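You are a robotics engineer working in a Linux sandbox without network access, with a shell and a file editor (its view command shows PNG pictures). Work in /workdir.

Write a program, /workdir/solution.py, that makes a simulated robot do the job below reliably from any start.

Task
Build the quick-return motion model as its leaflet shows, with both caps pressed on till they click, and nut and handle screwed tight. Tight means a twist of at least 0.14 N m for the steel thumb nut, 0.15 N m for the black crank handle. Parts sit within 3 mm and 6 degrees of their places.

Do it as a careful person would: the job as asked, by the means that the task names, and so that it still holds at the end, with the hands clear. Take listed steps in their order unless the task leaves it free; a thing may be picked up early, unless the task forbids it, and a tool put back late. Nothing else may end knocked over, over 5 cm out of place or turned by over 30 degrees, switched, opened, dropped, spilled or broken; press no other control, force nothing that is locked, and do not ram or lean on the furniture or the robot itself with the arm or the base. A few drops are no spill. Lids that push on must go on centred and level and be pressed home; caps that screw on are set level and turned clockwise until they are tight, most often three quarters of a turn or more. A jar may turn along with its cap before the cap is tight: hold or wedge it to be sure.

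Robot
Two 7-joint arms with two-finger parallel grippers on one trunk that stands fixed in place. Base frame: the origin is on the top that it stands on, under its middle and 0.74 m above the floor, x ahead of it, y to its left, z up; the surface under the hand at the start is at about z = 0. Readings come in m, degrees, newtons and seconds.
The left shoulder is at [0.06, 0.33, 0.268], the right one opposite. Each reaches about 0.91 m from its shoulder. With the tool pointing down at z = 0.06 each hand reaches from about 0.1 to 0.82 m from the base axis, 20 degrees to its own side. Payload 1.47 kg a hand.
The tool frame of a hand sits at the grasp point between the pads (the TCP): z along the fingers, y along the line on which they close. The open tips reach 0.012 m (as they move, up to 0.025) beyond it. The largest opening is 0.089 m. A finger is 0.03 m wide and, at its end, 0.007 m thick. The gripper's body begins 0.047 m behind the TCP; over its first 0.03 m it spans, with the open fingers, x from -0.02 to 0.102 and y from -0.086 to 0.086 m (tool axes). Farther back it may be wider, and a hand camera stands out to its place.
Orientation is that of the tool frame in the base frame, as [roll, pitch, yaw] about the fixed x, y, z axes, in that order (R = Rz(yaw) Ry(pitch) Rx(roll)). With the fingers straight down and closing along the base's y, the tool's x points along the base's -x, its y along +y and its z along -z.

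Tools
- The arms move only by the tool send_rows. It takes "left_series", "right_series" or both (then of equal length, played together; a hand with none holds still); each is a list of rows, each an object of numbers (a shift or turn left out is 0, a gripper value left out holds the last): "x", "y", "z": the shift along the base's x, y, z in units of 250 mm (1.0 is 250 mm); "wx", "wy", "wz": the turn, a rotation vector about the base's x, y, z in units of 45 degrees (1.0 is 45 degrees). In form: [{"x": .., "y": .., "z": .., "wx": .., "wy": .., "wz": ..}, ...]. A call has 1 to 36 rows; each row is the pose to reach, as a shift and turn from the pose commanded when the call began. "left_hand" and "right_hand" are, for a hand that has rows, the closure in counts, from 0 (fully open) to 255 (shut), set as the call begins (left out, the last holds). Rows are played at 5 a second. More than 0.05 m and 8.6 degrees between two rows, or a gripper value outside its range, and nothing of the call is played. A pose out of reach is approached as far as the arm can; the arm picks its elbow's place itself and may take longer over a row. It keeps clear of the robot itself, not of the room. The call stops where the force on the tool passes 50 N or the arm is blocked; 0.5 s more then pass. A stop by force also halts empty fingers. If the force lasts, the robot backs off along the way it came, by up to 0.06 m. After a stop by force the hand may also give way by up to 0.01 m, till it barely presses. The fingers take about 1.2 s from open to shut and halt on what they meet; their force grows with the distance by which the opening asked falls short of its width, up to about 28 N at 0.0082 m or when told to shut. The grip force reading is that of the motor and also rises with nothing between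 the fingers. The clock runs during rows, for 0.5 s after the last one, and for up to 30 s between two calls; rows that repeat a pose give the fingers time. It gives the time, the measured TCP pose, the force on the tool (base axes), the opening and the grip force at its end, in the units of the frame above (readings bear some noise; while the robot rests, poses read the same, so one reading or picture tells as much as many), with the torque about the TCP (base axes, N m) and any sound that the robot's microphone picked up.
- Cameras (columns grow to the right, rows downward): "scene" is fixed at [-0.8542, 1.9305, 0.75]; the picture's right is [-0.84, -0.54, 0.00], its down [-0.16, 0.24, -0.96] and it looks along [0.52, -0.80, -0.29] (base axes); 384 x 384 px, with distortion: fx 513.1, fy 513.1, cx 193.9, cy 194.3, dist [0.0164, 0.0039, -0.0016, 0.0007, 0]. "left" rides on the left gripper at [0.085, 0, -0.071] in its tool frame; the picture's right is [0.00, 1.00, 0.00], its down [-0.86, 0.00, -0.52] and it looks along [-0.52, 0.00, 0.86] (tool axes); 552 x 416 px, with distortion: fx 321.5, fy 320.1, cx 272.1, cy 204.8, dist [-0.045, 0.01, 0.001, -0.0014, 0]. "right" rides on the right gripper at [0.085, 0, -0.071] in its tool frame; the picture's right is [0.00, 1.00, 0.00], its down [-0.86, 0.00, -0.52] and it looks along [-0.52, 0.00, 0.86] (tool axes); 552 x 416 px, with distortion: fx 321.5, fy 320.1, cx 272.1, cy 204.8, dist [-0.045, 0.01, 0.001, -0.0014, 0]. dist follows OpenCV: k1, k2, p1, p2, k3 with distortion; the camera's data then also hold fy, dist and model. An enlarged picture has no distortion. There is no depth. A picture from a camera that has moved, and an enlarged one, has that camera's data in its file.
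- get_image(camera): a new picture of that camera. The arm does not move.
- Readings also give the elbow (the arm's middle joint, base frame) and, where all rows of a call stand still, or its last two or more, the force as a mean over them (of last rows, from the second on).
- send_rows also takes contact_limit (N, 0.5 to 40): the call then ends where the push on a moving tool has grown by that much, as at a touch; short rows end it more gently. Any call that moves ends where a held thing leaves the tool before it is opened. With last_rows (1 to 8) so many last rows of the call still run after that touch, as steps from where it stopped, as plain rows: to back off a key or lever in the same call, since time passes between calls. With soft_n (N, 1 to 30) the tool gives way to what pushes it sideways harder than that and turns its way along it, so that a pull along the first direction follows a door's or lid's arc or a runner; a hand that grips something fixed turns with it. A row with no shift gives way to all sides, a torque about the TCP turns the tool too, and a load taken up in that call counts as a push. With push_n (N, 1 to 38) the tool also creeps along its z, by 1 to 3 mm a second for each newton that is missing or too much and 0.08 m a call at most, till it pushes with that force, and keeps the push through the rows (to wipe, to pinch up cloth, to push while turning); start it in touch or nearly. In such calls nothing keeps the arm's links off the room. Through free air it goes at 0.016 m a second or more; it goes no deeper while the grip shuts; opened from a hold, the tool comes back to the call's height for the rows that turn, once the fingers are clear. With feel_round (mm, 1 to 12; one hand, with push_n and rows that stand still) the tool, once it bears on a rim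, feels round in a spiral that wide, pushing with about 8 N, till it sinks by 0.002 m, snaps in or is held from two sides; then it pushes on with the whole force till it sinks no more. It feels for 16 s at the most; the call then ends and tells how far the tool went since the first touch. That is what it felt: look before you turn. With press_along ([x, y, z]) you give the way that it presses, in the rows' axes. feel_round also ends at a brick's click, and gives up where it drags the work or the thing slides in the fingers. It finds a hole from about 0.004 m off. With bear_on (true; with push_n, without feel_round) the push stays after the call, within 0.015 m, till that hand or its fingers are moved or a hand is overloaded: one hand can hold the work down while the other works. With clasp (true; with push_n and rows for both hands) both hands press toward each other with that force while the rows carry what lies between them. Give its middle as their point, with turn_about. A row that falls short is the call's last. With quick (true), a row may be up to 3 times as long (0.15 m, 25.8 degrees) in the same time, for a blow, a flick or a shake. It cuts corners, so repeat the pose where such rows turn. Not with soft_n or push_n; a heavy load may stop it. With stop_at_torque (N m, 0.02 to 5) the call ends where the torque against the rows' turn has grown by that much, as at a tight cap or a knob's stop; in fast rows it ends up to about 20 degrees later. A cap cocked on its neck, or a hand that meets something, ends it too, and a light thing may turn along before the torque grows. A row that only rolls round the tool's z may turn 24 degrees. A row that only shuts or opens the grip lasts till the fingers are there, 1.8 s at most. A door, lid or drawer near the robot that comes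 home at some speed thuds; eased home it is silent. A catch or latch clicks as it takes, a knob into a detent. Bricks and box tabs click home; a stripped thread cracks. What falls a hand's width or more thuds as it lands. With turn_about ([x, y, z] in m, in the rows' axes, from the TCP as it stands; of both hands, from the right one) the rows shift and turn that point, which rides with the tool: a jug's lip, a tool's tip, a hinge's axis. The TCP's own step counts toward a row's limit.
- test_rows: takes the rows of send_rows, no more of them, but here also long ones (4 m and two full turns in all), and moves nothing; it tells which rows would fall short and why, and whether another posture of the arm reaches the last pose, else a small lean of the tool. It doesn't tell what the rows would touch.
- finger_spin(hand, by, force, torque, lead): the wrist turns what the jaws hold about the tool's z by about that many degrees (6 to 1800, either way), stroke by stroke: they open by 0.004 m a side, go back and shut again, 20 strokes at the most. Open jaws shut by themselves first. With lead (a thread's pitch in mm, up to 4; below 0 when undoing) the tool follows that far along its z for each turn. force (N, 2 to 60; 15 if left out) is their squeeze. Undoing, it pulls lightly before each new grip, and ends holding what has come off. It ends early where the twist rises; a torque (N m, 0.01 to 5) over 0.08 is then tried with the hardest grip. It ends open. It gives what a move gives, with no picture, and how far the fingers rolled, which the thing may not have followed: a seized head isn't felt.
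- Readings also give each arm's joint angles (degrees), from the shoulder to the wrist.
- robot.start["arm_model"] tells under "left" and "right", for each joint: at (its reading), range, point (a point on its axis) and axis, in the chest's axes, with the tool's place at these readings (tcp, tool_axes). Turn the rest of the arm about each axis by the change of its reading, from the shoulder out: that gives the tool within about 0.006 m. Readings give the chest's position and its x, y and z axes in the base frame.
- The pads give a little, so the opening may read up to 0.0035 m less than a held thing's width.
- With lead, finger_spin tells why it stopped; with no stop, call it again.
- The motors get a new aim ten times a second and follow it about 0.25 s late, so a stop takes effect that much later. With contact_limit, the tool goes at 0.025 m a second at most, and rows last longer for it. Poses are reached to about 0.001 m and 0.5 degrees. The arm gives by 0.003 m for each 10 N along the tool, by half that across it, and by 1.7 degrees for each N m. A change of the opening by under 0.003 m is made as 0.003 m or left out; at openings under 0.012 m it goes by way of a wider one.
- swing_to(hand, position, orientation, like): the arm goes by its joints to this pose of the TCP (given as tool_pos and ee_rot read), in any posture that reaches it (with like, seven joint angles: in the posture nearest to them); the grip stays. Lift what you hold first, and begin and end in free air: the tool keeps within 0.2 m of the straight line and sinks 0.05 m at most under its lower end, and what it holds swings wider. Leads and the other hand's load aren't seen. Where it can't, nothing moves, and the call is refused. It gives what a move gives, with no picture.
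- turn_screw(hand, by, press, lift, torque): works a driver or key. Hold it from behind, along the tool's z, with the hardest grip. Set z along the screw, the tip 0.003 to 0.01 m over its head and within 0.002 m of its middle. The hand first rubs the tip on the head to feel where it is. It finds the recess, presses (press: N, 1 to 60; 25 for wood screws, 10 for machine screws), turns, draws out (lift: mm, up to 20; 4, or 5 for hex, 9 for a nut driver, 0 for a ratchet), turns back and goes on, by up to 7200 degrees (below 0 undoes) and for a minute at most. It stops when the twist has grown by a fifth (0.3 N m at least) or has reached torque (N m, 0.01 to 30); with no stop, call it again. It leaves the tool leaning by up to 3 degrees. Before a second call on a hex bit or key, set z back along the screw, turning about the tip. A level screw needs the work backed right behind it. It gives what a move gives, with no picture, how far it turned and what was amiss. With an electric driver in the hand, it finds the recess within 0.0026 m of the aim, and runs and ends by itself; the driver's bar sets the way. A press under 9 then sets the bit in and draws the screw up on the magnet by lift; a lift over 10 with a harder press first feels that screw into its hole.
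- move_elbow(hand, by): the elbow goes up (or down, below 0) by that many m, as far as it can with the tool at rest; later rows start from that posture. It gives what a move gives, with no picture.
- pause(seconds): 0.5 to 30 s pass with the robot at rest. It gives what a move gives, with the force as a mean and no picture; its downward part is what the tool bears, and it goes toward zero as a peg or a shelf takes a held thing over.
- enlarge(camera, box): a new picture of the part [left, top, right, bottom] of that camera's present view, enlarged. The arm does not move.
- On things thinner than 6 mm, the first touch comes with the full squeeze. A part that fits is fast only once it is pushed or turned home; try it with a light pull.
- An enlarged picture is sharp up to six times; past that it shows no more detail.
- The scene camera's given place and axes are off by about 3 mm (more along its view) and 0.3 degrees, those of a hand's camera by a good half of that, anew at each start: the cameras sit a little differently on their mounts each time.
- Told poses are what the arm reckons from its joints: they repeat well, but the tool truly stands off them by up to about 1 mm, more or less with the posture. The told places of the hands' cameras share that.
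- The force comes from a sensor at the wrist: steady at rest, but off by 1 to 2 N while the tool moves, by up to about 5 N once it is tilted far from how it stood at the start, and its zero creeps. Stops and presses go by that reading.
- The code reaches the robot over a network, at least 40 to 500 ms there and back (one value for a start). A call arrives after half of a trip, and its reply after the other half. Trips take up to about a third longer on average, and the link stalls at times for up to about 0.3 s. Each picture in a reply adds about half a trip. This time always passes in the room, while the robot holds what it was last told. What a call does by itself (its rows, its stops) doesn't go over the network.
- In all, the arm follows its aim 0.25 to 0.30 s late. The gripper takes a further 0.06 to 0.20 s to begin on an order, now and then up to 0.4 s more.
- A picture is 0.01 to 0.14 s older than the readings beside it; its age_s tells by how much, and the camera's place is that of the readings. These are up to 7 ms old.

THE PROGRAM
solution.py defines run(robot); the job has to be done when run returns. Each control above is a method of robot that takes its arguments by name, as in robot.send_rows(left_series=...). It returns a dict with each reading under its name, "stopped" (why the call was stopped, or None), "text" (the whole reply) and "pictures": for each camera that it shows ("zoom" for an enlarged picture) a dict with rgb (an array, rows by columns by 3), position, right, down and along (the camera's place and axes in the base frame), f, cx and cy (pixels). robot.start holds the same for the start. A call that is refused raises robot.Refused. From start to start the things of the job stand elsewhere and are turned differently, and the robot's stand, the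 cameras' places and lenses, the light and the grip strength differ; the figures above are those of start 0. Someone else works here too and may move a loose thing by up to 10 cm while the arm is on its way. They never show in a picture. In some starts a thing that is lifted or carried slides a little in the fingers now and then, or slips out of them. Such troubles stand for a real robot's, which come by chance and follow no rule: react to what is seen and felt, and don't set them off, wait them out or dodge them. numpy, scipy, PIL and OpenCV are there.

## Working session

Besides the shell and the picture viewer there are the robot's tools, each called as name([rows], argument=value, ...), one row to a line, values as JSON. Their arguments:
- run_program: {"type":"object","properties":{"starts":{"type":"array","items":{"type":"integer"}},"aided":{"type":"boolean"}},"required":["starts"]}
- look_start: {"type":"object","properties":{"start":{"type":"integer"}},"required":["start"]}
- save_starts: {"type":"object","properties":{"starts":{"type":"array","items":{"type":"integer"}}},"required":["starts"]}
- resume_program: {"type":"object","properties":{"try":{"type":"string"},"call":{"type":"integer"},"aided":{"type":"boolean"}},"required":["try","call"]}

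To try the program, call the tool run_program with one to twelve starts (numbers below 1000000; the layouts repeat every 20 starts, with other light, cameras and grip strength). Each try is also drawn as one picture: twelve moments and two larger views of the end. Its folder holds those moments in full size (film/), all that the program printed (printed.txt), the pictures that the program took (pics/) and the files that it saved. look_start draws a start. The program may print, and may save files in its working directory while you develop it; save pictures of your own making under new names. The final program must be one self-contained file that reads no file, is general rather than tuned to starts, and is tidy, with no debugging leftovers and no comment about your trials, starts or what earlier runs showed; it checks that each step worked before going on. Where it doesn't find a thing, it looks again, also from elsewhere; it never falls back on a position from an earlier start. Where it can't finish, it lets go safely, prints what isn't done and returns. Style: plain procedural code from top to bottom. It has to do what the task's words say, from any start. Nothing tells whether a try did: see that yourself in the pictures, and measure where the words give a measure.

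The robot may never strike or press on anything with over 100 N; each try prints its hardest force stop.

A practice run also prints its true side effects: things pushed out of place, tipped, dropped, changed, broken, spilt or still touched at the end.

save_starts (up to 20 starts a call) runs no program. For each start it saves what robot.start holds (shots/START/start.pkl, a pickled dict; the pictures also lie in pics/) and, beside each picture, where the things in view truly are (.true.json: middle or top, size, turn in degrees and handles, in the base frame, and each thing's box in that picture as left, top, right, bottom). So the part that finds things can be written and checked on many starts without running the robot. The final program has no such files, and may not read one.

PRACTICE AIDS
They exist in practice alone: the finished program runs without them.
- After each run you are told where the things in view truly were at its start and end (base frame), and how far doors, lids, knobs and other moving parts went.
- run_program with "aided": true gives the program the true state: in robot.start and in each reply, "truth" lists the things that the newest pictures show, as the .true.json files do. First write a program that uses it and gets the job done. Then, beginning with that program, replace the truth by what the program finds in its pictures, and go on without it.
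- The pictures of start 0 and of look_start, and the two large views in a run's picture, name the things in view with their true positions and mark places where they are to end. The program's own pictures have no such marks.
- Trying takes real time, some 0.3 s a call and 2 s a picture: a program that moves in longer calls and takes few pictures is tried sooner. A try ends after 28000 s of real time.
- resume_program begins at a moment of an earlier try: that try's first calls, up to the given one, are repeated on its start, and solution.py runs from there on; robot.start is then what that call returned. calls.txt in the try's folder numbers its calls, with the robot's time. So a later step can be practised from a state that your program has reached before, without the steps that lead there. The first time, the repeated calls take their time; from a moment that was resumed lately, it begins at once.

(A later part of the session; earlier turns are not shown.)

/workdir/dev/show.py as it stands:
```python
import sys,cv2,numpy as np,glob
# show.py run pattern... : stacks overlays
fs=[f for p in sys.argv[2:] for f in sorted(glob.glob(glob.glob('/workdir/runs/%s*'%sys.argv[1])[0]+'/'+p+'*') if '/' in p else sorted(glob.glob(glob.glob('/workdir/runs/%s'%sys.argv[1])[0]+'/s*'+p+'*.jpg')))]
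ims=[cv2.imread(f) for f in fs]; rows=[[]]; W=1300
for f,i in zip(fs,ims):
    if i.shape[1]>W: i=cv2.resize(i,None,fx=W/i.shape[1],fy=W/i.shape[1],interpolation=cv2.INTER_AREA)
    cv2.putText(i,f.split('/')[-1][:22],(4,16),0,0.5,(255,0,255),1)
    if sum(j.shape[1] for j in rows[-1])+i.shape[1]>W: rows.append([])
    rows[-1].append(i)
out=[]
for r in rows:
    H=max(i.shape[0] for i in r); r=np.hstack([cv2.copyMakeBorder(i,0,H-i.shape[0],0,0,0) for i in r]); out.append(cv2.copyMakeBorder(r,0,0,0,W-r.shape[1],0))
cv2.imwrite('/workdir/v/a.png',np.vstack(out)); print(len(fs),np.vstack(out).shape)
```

```bash
cd /workdir && cut -c1-260 runs/022_start15/log.txt | awk '/STEP guide rail 0/{p=1} p' | head -120
```

```text
 236  332 STEP guide rail 0
 242  337  inspect guide rail True [ 396.4 -363.5   14.7] s0.57 err [ 0.4  0.5 -0.3] tilt 0/0 cpu 2.0
 242  337  plan right cost 1.67 open +18 pitch 0 lean 0 yaw -86 at [-18.    0.    2.5] cpu 0.4
 247  345   adjust True res [-0.18, 0.51, -0.25] 0.15
 249  350   advance left 0.4 F [0.4 0.1 0.2] off [0.33, -0.13]
 254  356   load e0.72 d [-0.06, 0.0, 0.2] [0.  0.1 0. ] err [-1.   0.4 -0.6] tilt 0/0 cpu 0.2
 254  356  pick True w 12.0/12.0
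 255  356    REFUSED swing_to it found no way there; nothing moved
 257  358    REFUSED swing_to it found no way there; nothing moved
 257  358   TRAVEL FAILED right [ 397.1 -381.6  139. ] -> [ 234.8 -208.4   75.3] lean 0 yaw -1
 263  362   seat True board e0.58 d[ 0.1 -0.8  0.5] cpu 0.1
 266  364   load e0.63 d [-0.01, -0.01, -0.0] [-0. -0.  0.] err [ 0.2  0.4 -1.2] tilt 0/0 cpu 0.2
 267  366   adjust True res [-0.16, -0.27, 0.14] 0.24
 268  371    . send_rows {'contact_limit': 5} | stopped in row 20 (right hand): the force on the tool changed by as much as was asked; the commanded pose now  {} z 44.2 F [0.7, -0.2, 0.6] M [-0.01, 0.08, -0.01] w 12.0 yaw -0.4
 268  371   advance left 2.3 F [ 0.7 -0.2  0.6] off [-0.16, -0.07]
 268  371   slide_on True short 0 height 0.3 goal z 43.9 err [-0.8 -0.2 -0.7] tilt 0/0
 272  376  seated True e0.52 d [ 0.2  0.1 -0. ] truth vs seat err [ 0.2 -0.2 -0.7] tilt 0/0
 272  376 STEP guide rail 1
 278  382  inspect guide rail True [ 239.  -395.6   15.6] s0.47 err [0.  0.4 0.6] tilt 0/0 cpu 2.1
 278  382  plan right cost 1.54 open +18 pitch 0 lean 0 yaw -11 at [-36.   0.   1.] cpu 0.4
 283  392   adjust True res [0.36, 0.13, -0.12] 0.04
 285  397   advance left -0.0 F [ 0.7 -0.2  0.4] off [-0.21, -0.09]
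 289  403   load e0.63 d [0.03, 0.01, 0.3] [0. 0. 0.] err [1.1 0.  0.4] tilt 0/0 cpu 0.2
 289  403  pick True w 12.0/12.0
 293  406    REFUSED swing_to it found no way there; nothing moved
 295  408    REFUSED swing_to it found no way there; nothing moved
 295  408   TRAVEL FAILED right [ 228.5 -158.   137. ] -> [ 252.  -273.3   73.9] lean 0 yaw -1
 298  410   seat True board e0.63 d[ 0.  -0.   0.1] cpu 0.2
 300  412   load e0.61 d [-0.02, -0.04, -0.06] [-0.   0.1  0. ] err [ 0.5 -0.5  0.2] tilt 0/1 cpu 0.2
 301  413   adjust True res [-0.47, 0.13, 0.18] 0.28
 302  418    . send_rows {'contact_limit': 5} | stopped in row 19 (right hand): the force on the tool changed by as much as was asked; the commanded pose now  {} z 43.5 F [0.3, -0.6, 0.7] M [0.04, 0.05, -0.01] w 12.0 yaw -0.4
 302  418   advance left 3.8 F [ 0.3 -0.6  0.7] off [0.93, 0.23]
 302  418   slide_on True short 0 height 1.8 goal z 41.7 err [ 0.1 -0.3 -1.7] tilt 0/1
 306  422  seated True e0.58 d [-0.2  0.3 -0. ] truth vs seat err [ 0.1 -0.3 -0.7] tilt 0/0
 306  422 STEP ram 0
 310  426  inspect ram True [ 342.1 -359.7   28.1] s0.61 err [ 0.1  0.3 -1.9] tilt 0/0 cpu 1.3
 310  426  plan right cost 0.63 open +18 pitch 0 lean 0 yaw -8 at [ 0.   0.  13.5] cpu 0.2
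 314  433   adjust True res [-0.18, 0.24, 0.02] 0.39
 316  437   advance left 0.1 F [ 0.7 -0.1  0.3] off [-0.11, 0.53]
 320  443   load e0.57 d [0.13, 0.05, 0.01] [0.  0.3 0.2] err [-0.7  0.5 -2.1] tilt 0/0 cpu 0.2
 320  443  pick True w 26.0/26.0
 326  447   seat True board e0.66 d[-0.1 -0.1 -0.1] d arm e0.69 d[0.2 1.2 0. ] cpu 0.2
 328  449   load e0.57 d [0.0, -0.0, 0.02] [ 0.1 -0.  -0.1] err [-0.5  0.2 -1.5] tilt 0/0 cpu 0.2
 329  450   adjust True res [0.34, -0.23, 0.01] 0.22
 330  455    . send_rows {'contact_limit': 5} | stopped in row 21 (right hand): the force on the tool changed by as much as was asked; the commanded pose now  {} z 54.9 F [0.3, 0.1, 0.6] M [-0.04, 0.12, 0.01] w 26.0 yaw -0.7
 330  455   advance left 1.6 F [0.3 0.1 0.6] off [-0.46, 0.07]
 330  455   slide_on True short 1 height -0.4 goal z 54.3 err [-0.6 -0.2 -2.7] tilt 0/0
 334  460  seated True e0.68 d [ 0.1  0.2 -0.1] truth vs seat err [-0.6 -0.2 -0.7] tilt 0/0
 334  460 STEP link 0
 340  465  inspect link True [ 265.6 -485.9   21.1] s0.60 err [0.6 0.1 0.1] tilt 0/0 cpu 0.9
 340  465  plan right cost 0.53 open +18 pitch 0 lean 0 yaw 1 at [ 0.   0.  -1.5] cpu 0.2
 344  471   adjust True res [0.64, 0.06, 0.42] 0.16
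 346  476   advance left 0.0 F [0.8 0.1 0.2] off [0.01, -0.16]
 350  482   load e0.72 d [-0.03, -0.04, 0.23] [ 0.  -0.2 -0.1] err [-0.1 -0.  -0.2] tilt 0/0 cpu 0.2
 350  482  pick True w 18.0/18.0
 356  486   seat True board e0.55 d[0.2 0.5 0.7] d arm e0.56 d[-0.1 -0.8  0.4] ram e0.45 d[ 0.1  0.2 -0. ] cpu 0.3
 358  488   load e0.73 d [0.03, -0.0, -0.05] [-0.  0.  0.] err [-0.5  0.1 -0.7] tilt 0/1 cpu 0.2
 359  490   adjust True res [-0.06, -0.47, -0.14] 0.20
 360  494   advance left 0.9 F [1.  0.3 1.4] off [0.14, 0.13]
 360  494   slide_on True short 0 height -1.1 goal z 70.0 err [-0.8 -0.3  0.8] tilt 0/1
 364  499  seated True e0.48 d [ 0.2  0.1 -0. ] truth vs seat err [ 0.2 -0.3  2.8] tilt 0/8
 364  499 STEP push cap 0
 368  503  inspect push cap True [335.7 337.2  15.3] s0.68 err [-0.3 -0.8  0.3] tilt 0/0 cpu 0.7
 368  503  plan left cost 0.90 open +18 pitch 0 lean 0 yaw 2 at [0.  0.  1.5] cpu 0.4
 372  509   adjust True res [0.49, -0.3, 0.58] 0.06
 374  514   advance left 0.3 F [ 0.  -0.1 -0.3] off [0.31, 0.74]
 378  520   load e0.67 d [-0.13, 0.01, 0.38] [0.  0.1 0. ] err [-0.6 -0.4  0.1] tilt 0/0 cpu 0.1
 378  520  pick True w 15.6/16.0
 383  527   seat True board e0.00 d[0. 0. 0.] ram e0.65 d[-0.9  0.7 -0.3] link e0.36 d[-0.3 -0.4 -0.2] cpu 0.2
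 385  529   load e0.70 d [-0.02, 0.01, 0.03] [-0.   0.1  0. ] err [-1.4 -0.2 -0.1] tilt 0/0 cpu 0.1
 386  530   adjust True res [0.47, 0.16, -0.06] 0.16
 387  533   advance left 0.7 F [ 0.  -0.1  0.6] off [0.37, 0.06]
 388  536    . send_rows {'push_n': 20} |  {} z 76.8 F [-1.6, 4.4, 18.6] M [0.11, 0.03, 0.0] w 15.6 yaw -60.4
 388  536       ["left joints allow a turn about the tool's z of: [220.0, -200.0]", 'head pan, tilt: [-7.6, 68.8]']
 389  538    . send_rows {'push_n': 30} |  {} z 75.6 F [-3.3, 10.1, 30.0] M [0.38, -0.01, 0.01] w 15.6 yaw -60.3
 389  538       ["left joints allow a turn about the tool's z of: [220.0, -200.0]", 'head pan, tilt: [-7.6, 68.8]']
 390  541    . send_rows {'push_n': 38} |  {'heard': 'snap'} z 75.3 F [-6.0, 15.6, 39.1] M [0.57, -0.12, 0.1] w 15.6 yaw -60.5
 390  541       ["left joints allow a turn about the tool's z of: [220.0, -200.0]", 'head pan, tilt: [-7.6, 68.8]', 'heard: snap']
 390  541   press_on False height -4.3 goal z 79.6
 391  543    . send_rows {} |  {'heard': 'pop'} z 78.8 F [0.2, -0.2, -0.5] M [0.0, 0.04, -0.01] w 15.6 yaw -60.8
 392  543   load e0.31 d [0.26, 0.03, 4.35] [-0.1 -3.  -0. ] err [ 0.6 -0.8 -8.7] tilt 3/2 cpu 0.2
 397  547   seat True board e0.57 d[-0.3 -0.4 -0. ] ram e0.72 d[-1.1  0.4 -0.2] link e0.67 d[-0.9 -0.7  0.2] cpu 0.2
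 399  550   load e0.33 d [-0.24, 0.02, 3.01] [ 0.2 -2.1  0. ] err [  0.9  -1.3 -11.4] tilt 3/1 cpu 0.2
 400  551   adjust True res [0.05, 0.62, -0.14] 0.35
 401  555   advance left -0.0 F [ 0.  -0.3 -0.2] off [-0.05, -0.18]
 402  557    . send_rows {'push_n': 20} |  {} z 76.0 F [-2.3, 5.5, 20.0] M [0.31, 0.06, 0.07] w 15.6 yaw -60.2
 402  557       ["left joints allow a turn about the tool's z of: [220.0, -200.0]", 'head pan, tilt: [-7.6, 68.8]']
 403  560    . send_rows {'push_n': 30} |  {} z 75.8 F [-4.9, 11.1, 29.4] M [0.52, 0.05, 0.13] w 15.6 yaw -60.1
 403  560       ["left joints allow a turn about the tool's z of: [220.0, -200.0]", 'head pan, tilt: [-7.6, 68.8]']
 404  562    . send_rows {'push_n': 38} |  {} z 75.6 F [-5.4, 14.6, 36.2] M [0.68, 0.02, 0.19] w 15.6 yaw -60.0
 404  562       ["left joints allow a turn about the tool's z of: [220.0, -200.0]", 'head pan, tilt: [-7.6, 68.8]']
 404  562   press_on False height -11.2 goal z 86.8
 406  564   load e0.35 d [-0.1, 0.01, 0.22] [-0.1  0.6 -0. ] err [  1.   -1.8 -11.4] tilt 0/2 cpu 0.2
 411  569   seat True board e0.57 d[-0.1 -0.3 -0. ] ram e0.71 d[-1.  -0.2  0.5] link e0.75 d[-1.   1.2 -0.6] cpu 0.2
 413  571   load e0.32 d [-0.0, -0.04, -1.21] [-0.1  8.7  0. ] err [  0.3  -0.8 -10.8] tilt 9/2 cpu 0.3
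 415  574   adjust True res [0.76, -0.15, 0.34] 0.24
 416  578   advance left -0.5 F [ 0.3 -0.1 -0.2] off [-0.24, -0.05]
 417  580    . send_rows {'push_n': 20} |  {} z 76.1 F [-1.0, 2.6, 18.6] M [-0.03, -0.17, 0.08] w 15.6 yaw -60.6
 417  580       ["left joints allow a turn about the tool's z of: [210.0, -200.0]", 'head pan, tilt: [-7.6, 68.8]']
 418  583    . send_rows {'push_n': 30} |  {} z 76.0 F [-2.8, 7.6, 30.3] M [0.1, -0.22, 0.1] w 15.6 yaw -60.5
 418  583       ["left joints allow a turn about the tool's z of: [210.0, -200.0]", 'head pan, tilt: [-7.6, 68.8]']
 419  585    . send_rows {'push_n': 38} |  {} z 75.7 F [-4.6, 12.4, 39.2] M [0.2, -0.25, 0.19] w 15.6 yaw -60.4
 419  585       ["left joints allow a turn about the tool's z of: [210.0, -200.0]", 'head pan, tilt: [-7.6, 68.8]']
 419  585   press_on False height -10.1 goal z 85.8
 421  587   load e0.30 d [0.09, -0.14, -7.31] [ 0.  2. -0.] err [ 0.5 -0.4 -3.8] tilt 2/5 cpu 0.2
 426  593   seat False board e0.00 d[0. 0. 0.] ram e0.06 d[0. 0. 0.] link e0.02 d[0. 0. 0.] cpu 0.6
 446  613   seat False board e0.00 d[0. 0. 0.] ram e0.04 d[0. 0. 0.] link e0.04 d[0. 0. 0.] cpu 0.6
 466  634   seat False board e0.00 d[0. 0. 0.] ram e0.05 d[0. 0. 0.] link e0.03 d[0. 0. 0.] cpu 0.6
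 486  655   seat False board e0.00 d[0. 0. 0.] ram e0.02 d[0. 0. 0.] link e0.03 d[0. 0. 0.] cpu 0.6
 501  665 FAILED push cap
 501  665 END real 791 cpu 99 rss 693
```

View /workdir/runs/022_start15/film.png

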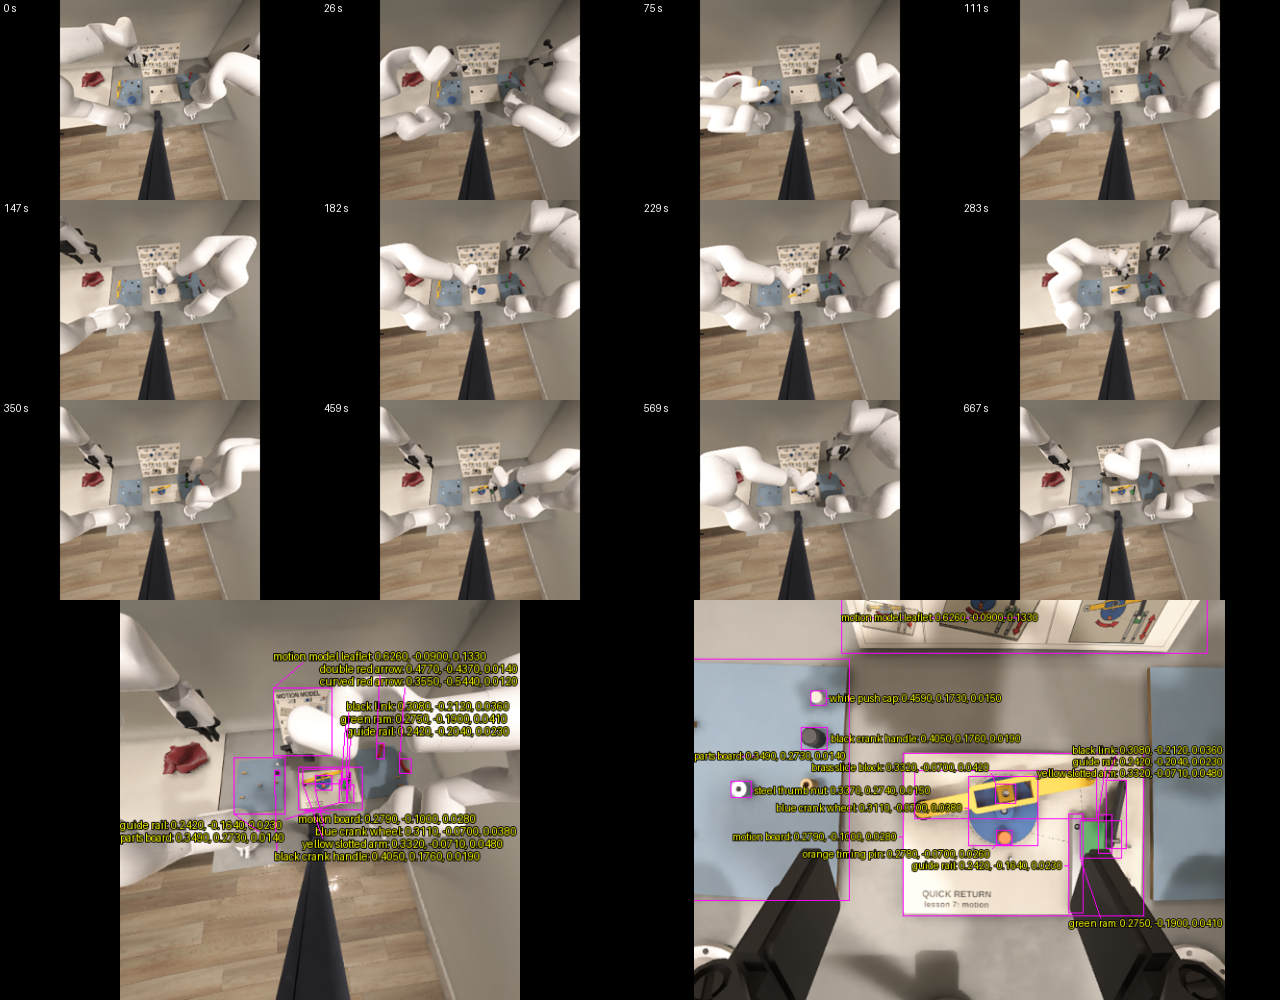

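```bash
cd /workdir && python3 dev/show.py 022_start15 0356_seat seated_link 0383_seat seated_ram; for s in 9 16 4; do echo == $s; cut -c1-230 runs/022_start$s/log.txt | grep -v "joints allow" | awk '/STEP ram 0/{p=1} p' | head -48; done
```

```text
4 (2257, 1300, 3)
== 9
 283  439 STEP ram 0
 287  446  inspect ram True [ 298.3 -629.    28.9] s0.59 err [ 0.3  0.  -1.1] tilt 0/0 cpu 1.0
 287  446  plan right cost 0.86 open +18 pitch 0 lean 0 yaw -134 at [ 0.   0.  13.5] cpu 0.2
 291  453   adjust True res [-0.15, 0.17, 0.29] 0.48
 293  458   advance left -0.0 F [0.1 0.3 0.5] off [-0.14, 0.08]
 297  464   load e0.60 d [-0.09, -0.04, 0.05] [-0.1 -0.2 -0. ] err [-0.   0.4 -0.8] tilt 0/0 cpu 0.2
 297  464  pick True w 26.0/26.0
 303  470   seat True board e0.65 d[-0.6  0.4  0. ] d arm e0.71 d[-0.1  1.   0.4] cpu 0.2
 305  472   load e0.56 d [0.0, 0.0, -0.02] [0.  0.1 0. ] err [-0.3  0.1 -1.2] tilt 0/0 cpu 0.2
 306  474   adjust True res [0.28, -0.1, -0.16] 0.25
 307  479    . send_rows {'contact_limit': 5} | stopped in row 20 (right hand): the force on the tool changed by as much as was asked; the commanded pose now  {} z 55.1 F [-0.1, 0.3, 0.7] M [-0.06, 0.03, 0.0] w 26.0 yaw 0.4
 307  479   advance left 1.4 F [-0.1  0.3  0.7] off [0.08, 0.1]
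 307  479   slide_on True short 1 height -0.6 goal z 54.7 err [-0.1 -0.2 -1.2] tilt 0/0
 311  484  seated True e0.59 d [ 0.3 -0.3 -0.1] truth vs seat err [-0.1  0.8 -0.2] tilt 0/0
 311  484 STEP link 0
 315  489  inspect link True [ 270.9 -582.3   20. ] s0.50 err [-0.1  0.7 -1. ] tilt 0/0 cpu 0.8
 315  489  plan right cost 1.19 open +18 pitch 15 lean 15 yaw 0 at [-1.6  0.  -2.8] cpu 0.3
 319  496   adjust True res [0.14, 0.47, 0.35] 0.29
 321  500   advance left -0.0 F [0.2 0.  0.4] off [0.22, -0.29]
 325  507   load e0.74 d [-0.16, -0.09, -0.43] [-0.  -0.  -0.1] err [ 0.1  0.5 -0.3] tilt 0/0 cpu 0.2
 325  507  pick True w 18.0/18.0
 329  511   seat True board e0.59 d[ 0.1 -0.4 -0.1] d arm e0.60 d[ 0.2 -0.1 -0.4] ram e0.50 d[-0.2  0.2 -0.7] cpu 0.2
 331  513   load e0.64 d [0.02, 0.02, -0.01] [-0. -0. -0.] err [-0.6 -0.8 -0.5] tilt 0/0 cpu 0.2
 332  515   adjust True res [-0.66, 0.13, -0.78] 0.17
 333  520   advance left 0.9 F [0.  0.1 0.5] off [0.64, -0.67]
 333  520   slide_on True short 0 height -1.1 goal z 67.0 err [-1.3  0.6  0.7] tilt 0/0
 337  525  seated True e0.51 d [ 0.6 -0.8 -0. ] truth vs seat err [-1.3  0.6  1.7] tilt 0/5
 337  525 STEP push cap 0
 341  531  inspect push cap True [496.9  54.2  15.3] s0.64 err [-0.1  0.2  0.3] tilt 0/0 cpu 0.7
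 341  531  plan right cost 0.96 open +18 pitch 0 lean 0 yaw 45 at [0.  0.  1.5] cpu 0.6
 346  540   adjust True res [-0.55, -0.13, -0.16] 0.38
 348  546   advance left 0.3 F [-0.2  0.5  0.5] off [-0.91, 0.01]
 352  552   load e0.65 d [-0.09, 0.03, 0.37] [ 0.   0.3 -0. ] err [ 0.4  0.2 -0.1] tilt 0/0 cpu 0.1
 352  552  pick True w 16.1/16.0
 356  557   seat True board e0.51 d[ 1.1 -0.2 -0. ] ram e0.65 d[ 1.  -0.7  0.3] link e0.54 d[ 0.3 -0.2  0.6] cpu 0.2
 358  559   load e0.74 d [-0.05, 0.0, 0.09] [0.  0.1 0. ] err [-0.   0.2  0.5] tilt 0/0 cpu 0.1
 359  560   adjust True res [-0.07, -0.15, -0.73] 0.12
 360  564    . send_rows {'contact_limit': 4} | stopped in row 13 (right hand): the force on the tool changed by as much as was asked; the commanded pose now  {} z 80.6 F [0.0, 0.1, 0.8] M [-0.02, 0.0, 0.0] w 16.1 yaw 15.0
 360  564   advance left 1.3 F [0.  0.1 0.8] off [0.53, 0.05]
 361  567    . send_rows {'push_n': 20} |  {'heard': 'snap'} z 79.2 F [-4.0, -0.6, 19.3] M [-0.04, 0.07, 0.0] w 16.1 yaw 15.0
 362  569    . send_rows {'push_n': 30} |  {} z 75.7 F [-5.3, -1.8, 30.0] M [-0.13, 0.11, -0.01] w 16.1 yaw 14.9
 363  572    . send_rows {'push_n': 38} |  {} z 75.6 F [-8.1, -1.6, 37.5] M [-0.11, 0.16, 0.02] w 16.1 yaw 15.0
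 363  572   press_on False height -3.7 goal z 79.3
 365  574   load e0.72 d [-0.58, -0.01, -3.6] [ 0.  -0.6 -0. ] err [-0.  -0.1  0. ] tilt 0/1 cpu 0.2
 368  580    . send_rows {'contact_limit': 4} | stopped in row 5 (right hand): the force on the tool changed by as much as was asked; the commanded pose now l {} z 68.2 F [0.0, -0.2, 1.7] M [-0.08, -0.01, -0.01] w 15.6 yaw -19.7
 368  580   advance left 33.7 F [ 0.  -0.2  1.7] off [-0.47, 0.36]
 372  586  put_down True [ 369.6 -439.8  121. ] lean 0
 376  590  inspect push cap False [ 369.5 -439.7   50.5] s0.64 err [0.5 0.3 0.5] tilt 0/0 cpu 0.9
== 16
 346  507 STEP ram 0
 350  513  inspect ram True [ 368.6 -422.1   29.9] s0.61 err [ 0.6 -0.1 -0.1] tilt 0/0 cpu 1.1
 350  513  plan right cost 0.86 open +18 pitch 0 lean 0 yaw 51 at [ 0.   0.  13.5] cpu 0.2
 354  520   adjust True res [-0.59, -0.2, -0.63] 0.22
 356  525   advance left 0.5 F [-0.3 -0.1  0.5] off [0.49, -0.03]
 360  531   load e0.59 d [-0.22, -0.02, 0.05] [ 0.1  0.2 -0.1] err [ 0.5 -0.2  0.1] tilt 0/0 cpu 0.1
 360  531  pick True w 25.9/26.0
 366  537   seat True board e0.64 d[-0.4  0.5  0.5] d arm e0.55 d[-0.   0.9  0.3] cpu 0.2
 368  539   load e0.58 d [0.02, -0.01, -0.01] [ 0. -0.  0.] err [ 0.3 -0.6 -0.2] tilt 0/0 cpu 0.1
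 369  541   adjust True res [0.11, -0.02, 0.23] 0.11
 370  546    . send_rows {'contact_limit': 5} | stopped in row 21 (right hand): the force on the tool changed by as much as was asked; the commanded pose now  {} z 56.1 F [-0.4, 0.2, 0.9] M [-0.02, -0.08, -0.02] w 25.9 yaw 5.3
 370  546   advance left 1.0 F [-0.4  0.2  0.9] off [-0.19, -0.32]
 370  546   slide_on True short 1 height -1.0 goal z 56.1 err [ 1.2  0.8 -0.3] tilt 0/0
 374  551  seated True e0.71 d [-0.3 -0.4 -0.1] truth vs seat err [1.2 0.8 0.7] tilt 0/0
 374  551 STEP link 0
 379  557  inspect link True [ 271.7 -482.7   20.2] s0.55 err [ 0.7  0.3 -0.8] tilt 0/0 cpu 0.7
 379  557  plan right cost 0.83 open +11 pitch 0 lean 0 yaw 0 at [ 0.  0. -3.] cpu 0.2
 383  564   adjust True res [-0.41, 0.2, -0.17] 0.28
 385  569   advance left 0.8 F [0.1 0.2 0.4] off [0.19, 0.33]
 389  575   load e0.71 d [-0.27, -0.06, -1.07] [-0.  -0.1 -0.1] err [-0.3 -0.2  0.3] tilt 0/0 cpu 0.2
 389  575  pick True w 17.6/18.0
 395  580   seat True board e0.71 d[ 0.8 -0.2  0. ] d arm e0.69 d[1.2 0.4 0.1] ram e0.59 d[-0.1  0.7 -0.5] cpu 0.3
 397  583   load e0.71 d [0.03, 0.0, -0.02] [-0. -0. -0.] err [ 0.3 -0.1  0.5] tilt 0/0 cpu 0.2
 398  584   adjust True res [0.22, 0.18, -0.76] 0.19
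 399  589   advance left 1.6 F [-0.4 -0.3  2.4] off [-0.08, -0.32]
 399  589   slide_on True short 0 height -0.4 goal z 69.2 err [0.  0.1 0.9] tilt 0/0
 403  594  seated True e0.59 d [ 0.6 -0.   0. ] truth vs seat err [0.  1.1 2.9] tilt 0/4
 403  594 STEP push cap 0
 407  600  inspect push cap True [403.7 197.3  13.9] s0.64 err [-0.3  0.3 -1.1] tilt 0/0 cpu 0.7
 407  600  plan left cost 1.11 open +18 pitch 0 lean 0 yaw -15 at [0.  0.  2.5] cpu 0.4
 411  606   adjust True res [0.33, 0.57, -0.47] 0.21
 413  611   advance left -0.3 F [-0.3  0.1  0.2] off [0.26, -0.35]
 417  617   load e0.61 d [-0.12, 0.03, -0.41] [ 0.   0.1 -0. ] err [ 0.3 -0.  -0.6] tilt 0/0 cpu 0.1
 417  617  pick True w 15.7/16.0
 422  623   seat True board e0.77 d[-0.9 -0.9 -0.1] ram e0.73 d[-0.5 -0.7 -0.8] link e0.65 d[-1.  -0.7 -0.3] cpu 0.2
 424  625   load e0.69 d [-0.22, 0.01, -1.7] [ 0. -0.  0.] err [-0.3 -0.2 -0.3] tilt 0/0 cpu 0.1
 426  629   adjust True res [-0.01, -0.14, 0.3] 0.19
 427  632   advance left -0.2 F [-0.1  0.   0.1] off [-0.01, 0.26]
 428  635    . send_rows {'push_n': 20} |  {'heard': 'snap'} z 76.4 F [-3.6, 7.1, 19.8] M [0.19, 0.07, 0.0] w 15.7 yaw 5.3
 429  638    . send_rows {'push_n': 30} |  {} z 75.7 F [-5.2, 12.5, 30.4] M [0.36, 0.02, 0.02] w 15.7 yaw 5.4
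 430  640    . send_rows {'push_n': 38} |  {} z 75.5 F [-6.9, 16.3, 37.5] M [0.52, -0.01, 0.04] w 15.7 yaw 5.4
 430  640   press_on False height -2.9 goal z 78.4
 432  643   load e0.68 d [-0.12, 0.02, -0.74] [ 0.1 -0.2  0. ] err [ 0.   0.2 -0.5] tilt 0/1 cpu 0.1
 435  648    . send_rows {'contact_limit': 4} | stopped in row 3 (left hand): the force on the tool changed by as much as was asked; the commanded pose now li {} z 66.1 F [-0.3, 0.2, 0.1] M [0.0, -0.04, 0.01] w 15.7 yaw -47.0
 435  648   advance left 39.6 F [-0.3  0.2  0.1] off [0.21, 0.01]
 439  655  put_down True [449.9 -89.2 118.9] lean 0
 444  661  inspect push cap False [450.2 -89.   47.6] s0.01 err [ 15.2 -17.    5.6] tilt 0/0 cpu 0.8
 455  673  inspect push cap False [432.1 -70.5  16.3] s0.10 err [ -2.9   1.5 -25.7] tilt 9/0 cpu 1.0
== 4
 268  362 STEP ram 0
 272  366  inspect ram True [ 296.4 -237.8   28.3] s0.61 err [-0.6  0.2 -1.7] tilt 0/0 cpu 1.3
 272  366  plan right cost 0.81 open +18 pitch 0 lean 0 yaw 69 at [ 0.   0.  13.5] cpu 0.2
 276  371   adjust True res [0.29, 0.53, -0.02] 0.23
 278  375   advance left 0.2 F [ 0.1 -0.5  0.2] off [0.12, -0.91]
 282  381   load e0.56 d [-0.24, -0.01, -0.17] [-0.   0.   0.1] err [-0.4  0.1 -1.9] tilt 0/0 cpu 0.2
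 282  381  pick True w 25.9/26.0
 288  386   seat True board e0.69 d[ 0.7 -0.3 -0.8] d arm e0.62 d[ 0.3  0.3 -0.6] cpu 0.2
 290  388   load e0.62 d [0.07, -0.02, -1.41] [ 0.  -2.5  0. ] err [-0.9 -0.7 -0.6] tilt 2/0 cpu 0.1
 294  398   advance left 0.6 F [ 0.1 -0.5 -0.4] off [-0.49, 0.08]
 298  404  put_down True [430.  263.   99.8] lean 0
 303  411  inspect ram True [429.9 263.7  28.5] s0.63 err [-0.1 -0.3 -1.5] tilt 0/0 cpu 1.2
 303  411  plan left cost 1.04 open +18 pitch 0 lean 0 yaw -30 at [ 0.   0.  13.5] cpu 0.2
 307  417   adjust True res [0.07, 0.17, 0.24] 0.09
 309  422   advance left -0.2 F [0.  0.  0.1] off [-0.48, 0.03]
 313  428   load e0.65 d [-1.45, 0.02, 1.17] [-0.  -2.  -0.1] err [-1.9  1.1 -2.7] tilt 2/0 cpu 0.2
 313  428  pick True w 44.1/44.0
 317  432   seat True board e0.70 d[0.4 0.6 0.8] d arm e0.70 d[0.7 0.3 0.7] cpu 0.1
 319  435   load e0.64 d [1.41, -0.02, -0.83] [0.  1.9 0. ] err [ 0.1  0.4 -1.2] tilt 2/2 cpu 0.1
 320  437   adjust True res [0.04, 0.07, 0.38] 0.37
 321  442    . send_rows {'contact_limit': 5} | stopped in row 21 (left hand): the force on the tool changed by as much as was asked; the commanded pose now l {} z 53.8 F [-0.6, 0.5, 0.8] M [-0.03, -0.04, 0.01] w 44.1 yaw -88.1
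 321  442   advance left 1.6 F [-0.6  0.5  0.8] off [0.54, -0.73]
 321  442   slide_on True short 1 height -0.4 goal z 53.2 err [-0.2  1.2 -1.4] tilt 0/0
 325  446  seated True e0.79 d [-0.2 -0.1 -0.1] truth vs seat err [-0.2  0.2 -0.4] tilt 0/0
 325  446 STEP link 0
 331  451  inspect link True [ 252.8 -433.7   20.6] s0.50 err [-0.2  0.3 -0.4] tilt 0/0 cpu 1.1
 331  451  plan right cost 1.18 open +18 pitch 15 lean 15 yaw -2 at [-1.6  0.  -2.8] cpu 0.4
 335  457   adjust True res [0.5, 0.03, -0.24] 0.43
 337  461   advance left 0.3 F [ 0.1 -0.4 -0.1] off [0.51, -0.04]
 341  467   load e0.72 d [-0.05, -0.08, 0.06] [ 0.  -0.1  0.1] err [-0.3  0.  -0.8] tilt 0/0 cpu 0.2
 341  467  pick True w 17.8/18.0
 346  473   seat True board e0.70 d[-0.3 -0.6 -0.2] d arm e0.74 d[-0.7 -0.4 -0.1] ram e0.46 d[ 0.2 -0.1 -0.1] cpu 0.2
 348  475   load e0.70 d [-0.01, -0.0, 0.01] [-0.  -0.  -0.1] err [-0.9 -0.6 -0.6] tilt 0/0 cpu 0.2
 349  477   adjust True res [-0.41, 0.6, -0.27] 0.17
 350  482   advance left 0.7 F [ 0.  -0.8  0.6] off [0.29, -0.0]
 350  482   slide_on True short 0 height -1.3 goal z 67.5 err [-0.8  0.1  0.4] tilt 0/0
 354  486  seated True e0.55 d [ 0.3 -0.1 -0. ] truth vs seat err [-0.8  0.1  1.4] tilt 0/5
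 354  486 STEP push cap 0
 358  490  inspect push cap True [285.7 167.2  13.9] s0.74 err [-0.3  0.2 -1.1] tilt 0/0 cpu 0.8
 358  490  plan left cost 0.78 open +18 pitch 0 lean 0 yaw -30 at [0.  0.  1.5] cpu 0.4
 362  495   adjust True res [0.53, -0.09, 0.38] 0.31
 364  500   advance left -0.2 F [-0.2 -0.2  0.2] off [-0.26, -0.42]
 368  505   load e0.70 d [0.09, 0.02, -0.3] [ 0.   0.2 -0. ] err [0.4 0.3 0.3] tilt 0/0 cpu 0.1
 368  505  pick True w 15.7/16.0
 373  512   seat True board e0.62 d[0.1 0.2 0. ] ram e0.55 d[ 0.1 -0.1 -0.6] link e0.56 d[ 0.3  0.1 -0.2] cpu 0.2
 375  514   load e0.73 d [-0.02, -0.01, 0.01] [-0.  -0.1  0. ] err [-0.3 -0.5  0. ] tilt 0/0 cpu 0.1
 376  516   adjust True res [-0.2, 0.49, 0.07] 0.21
 377  520   advance left 1.0 F [-0.4  0.   2.6] off [-0.0, -0.31]
```

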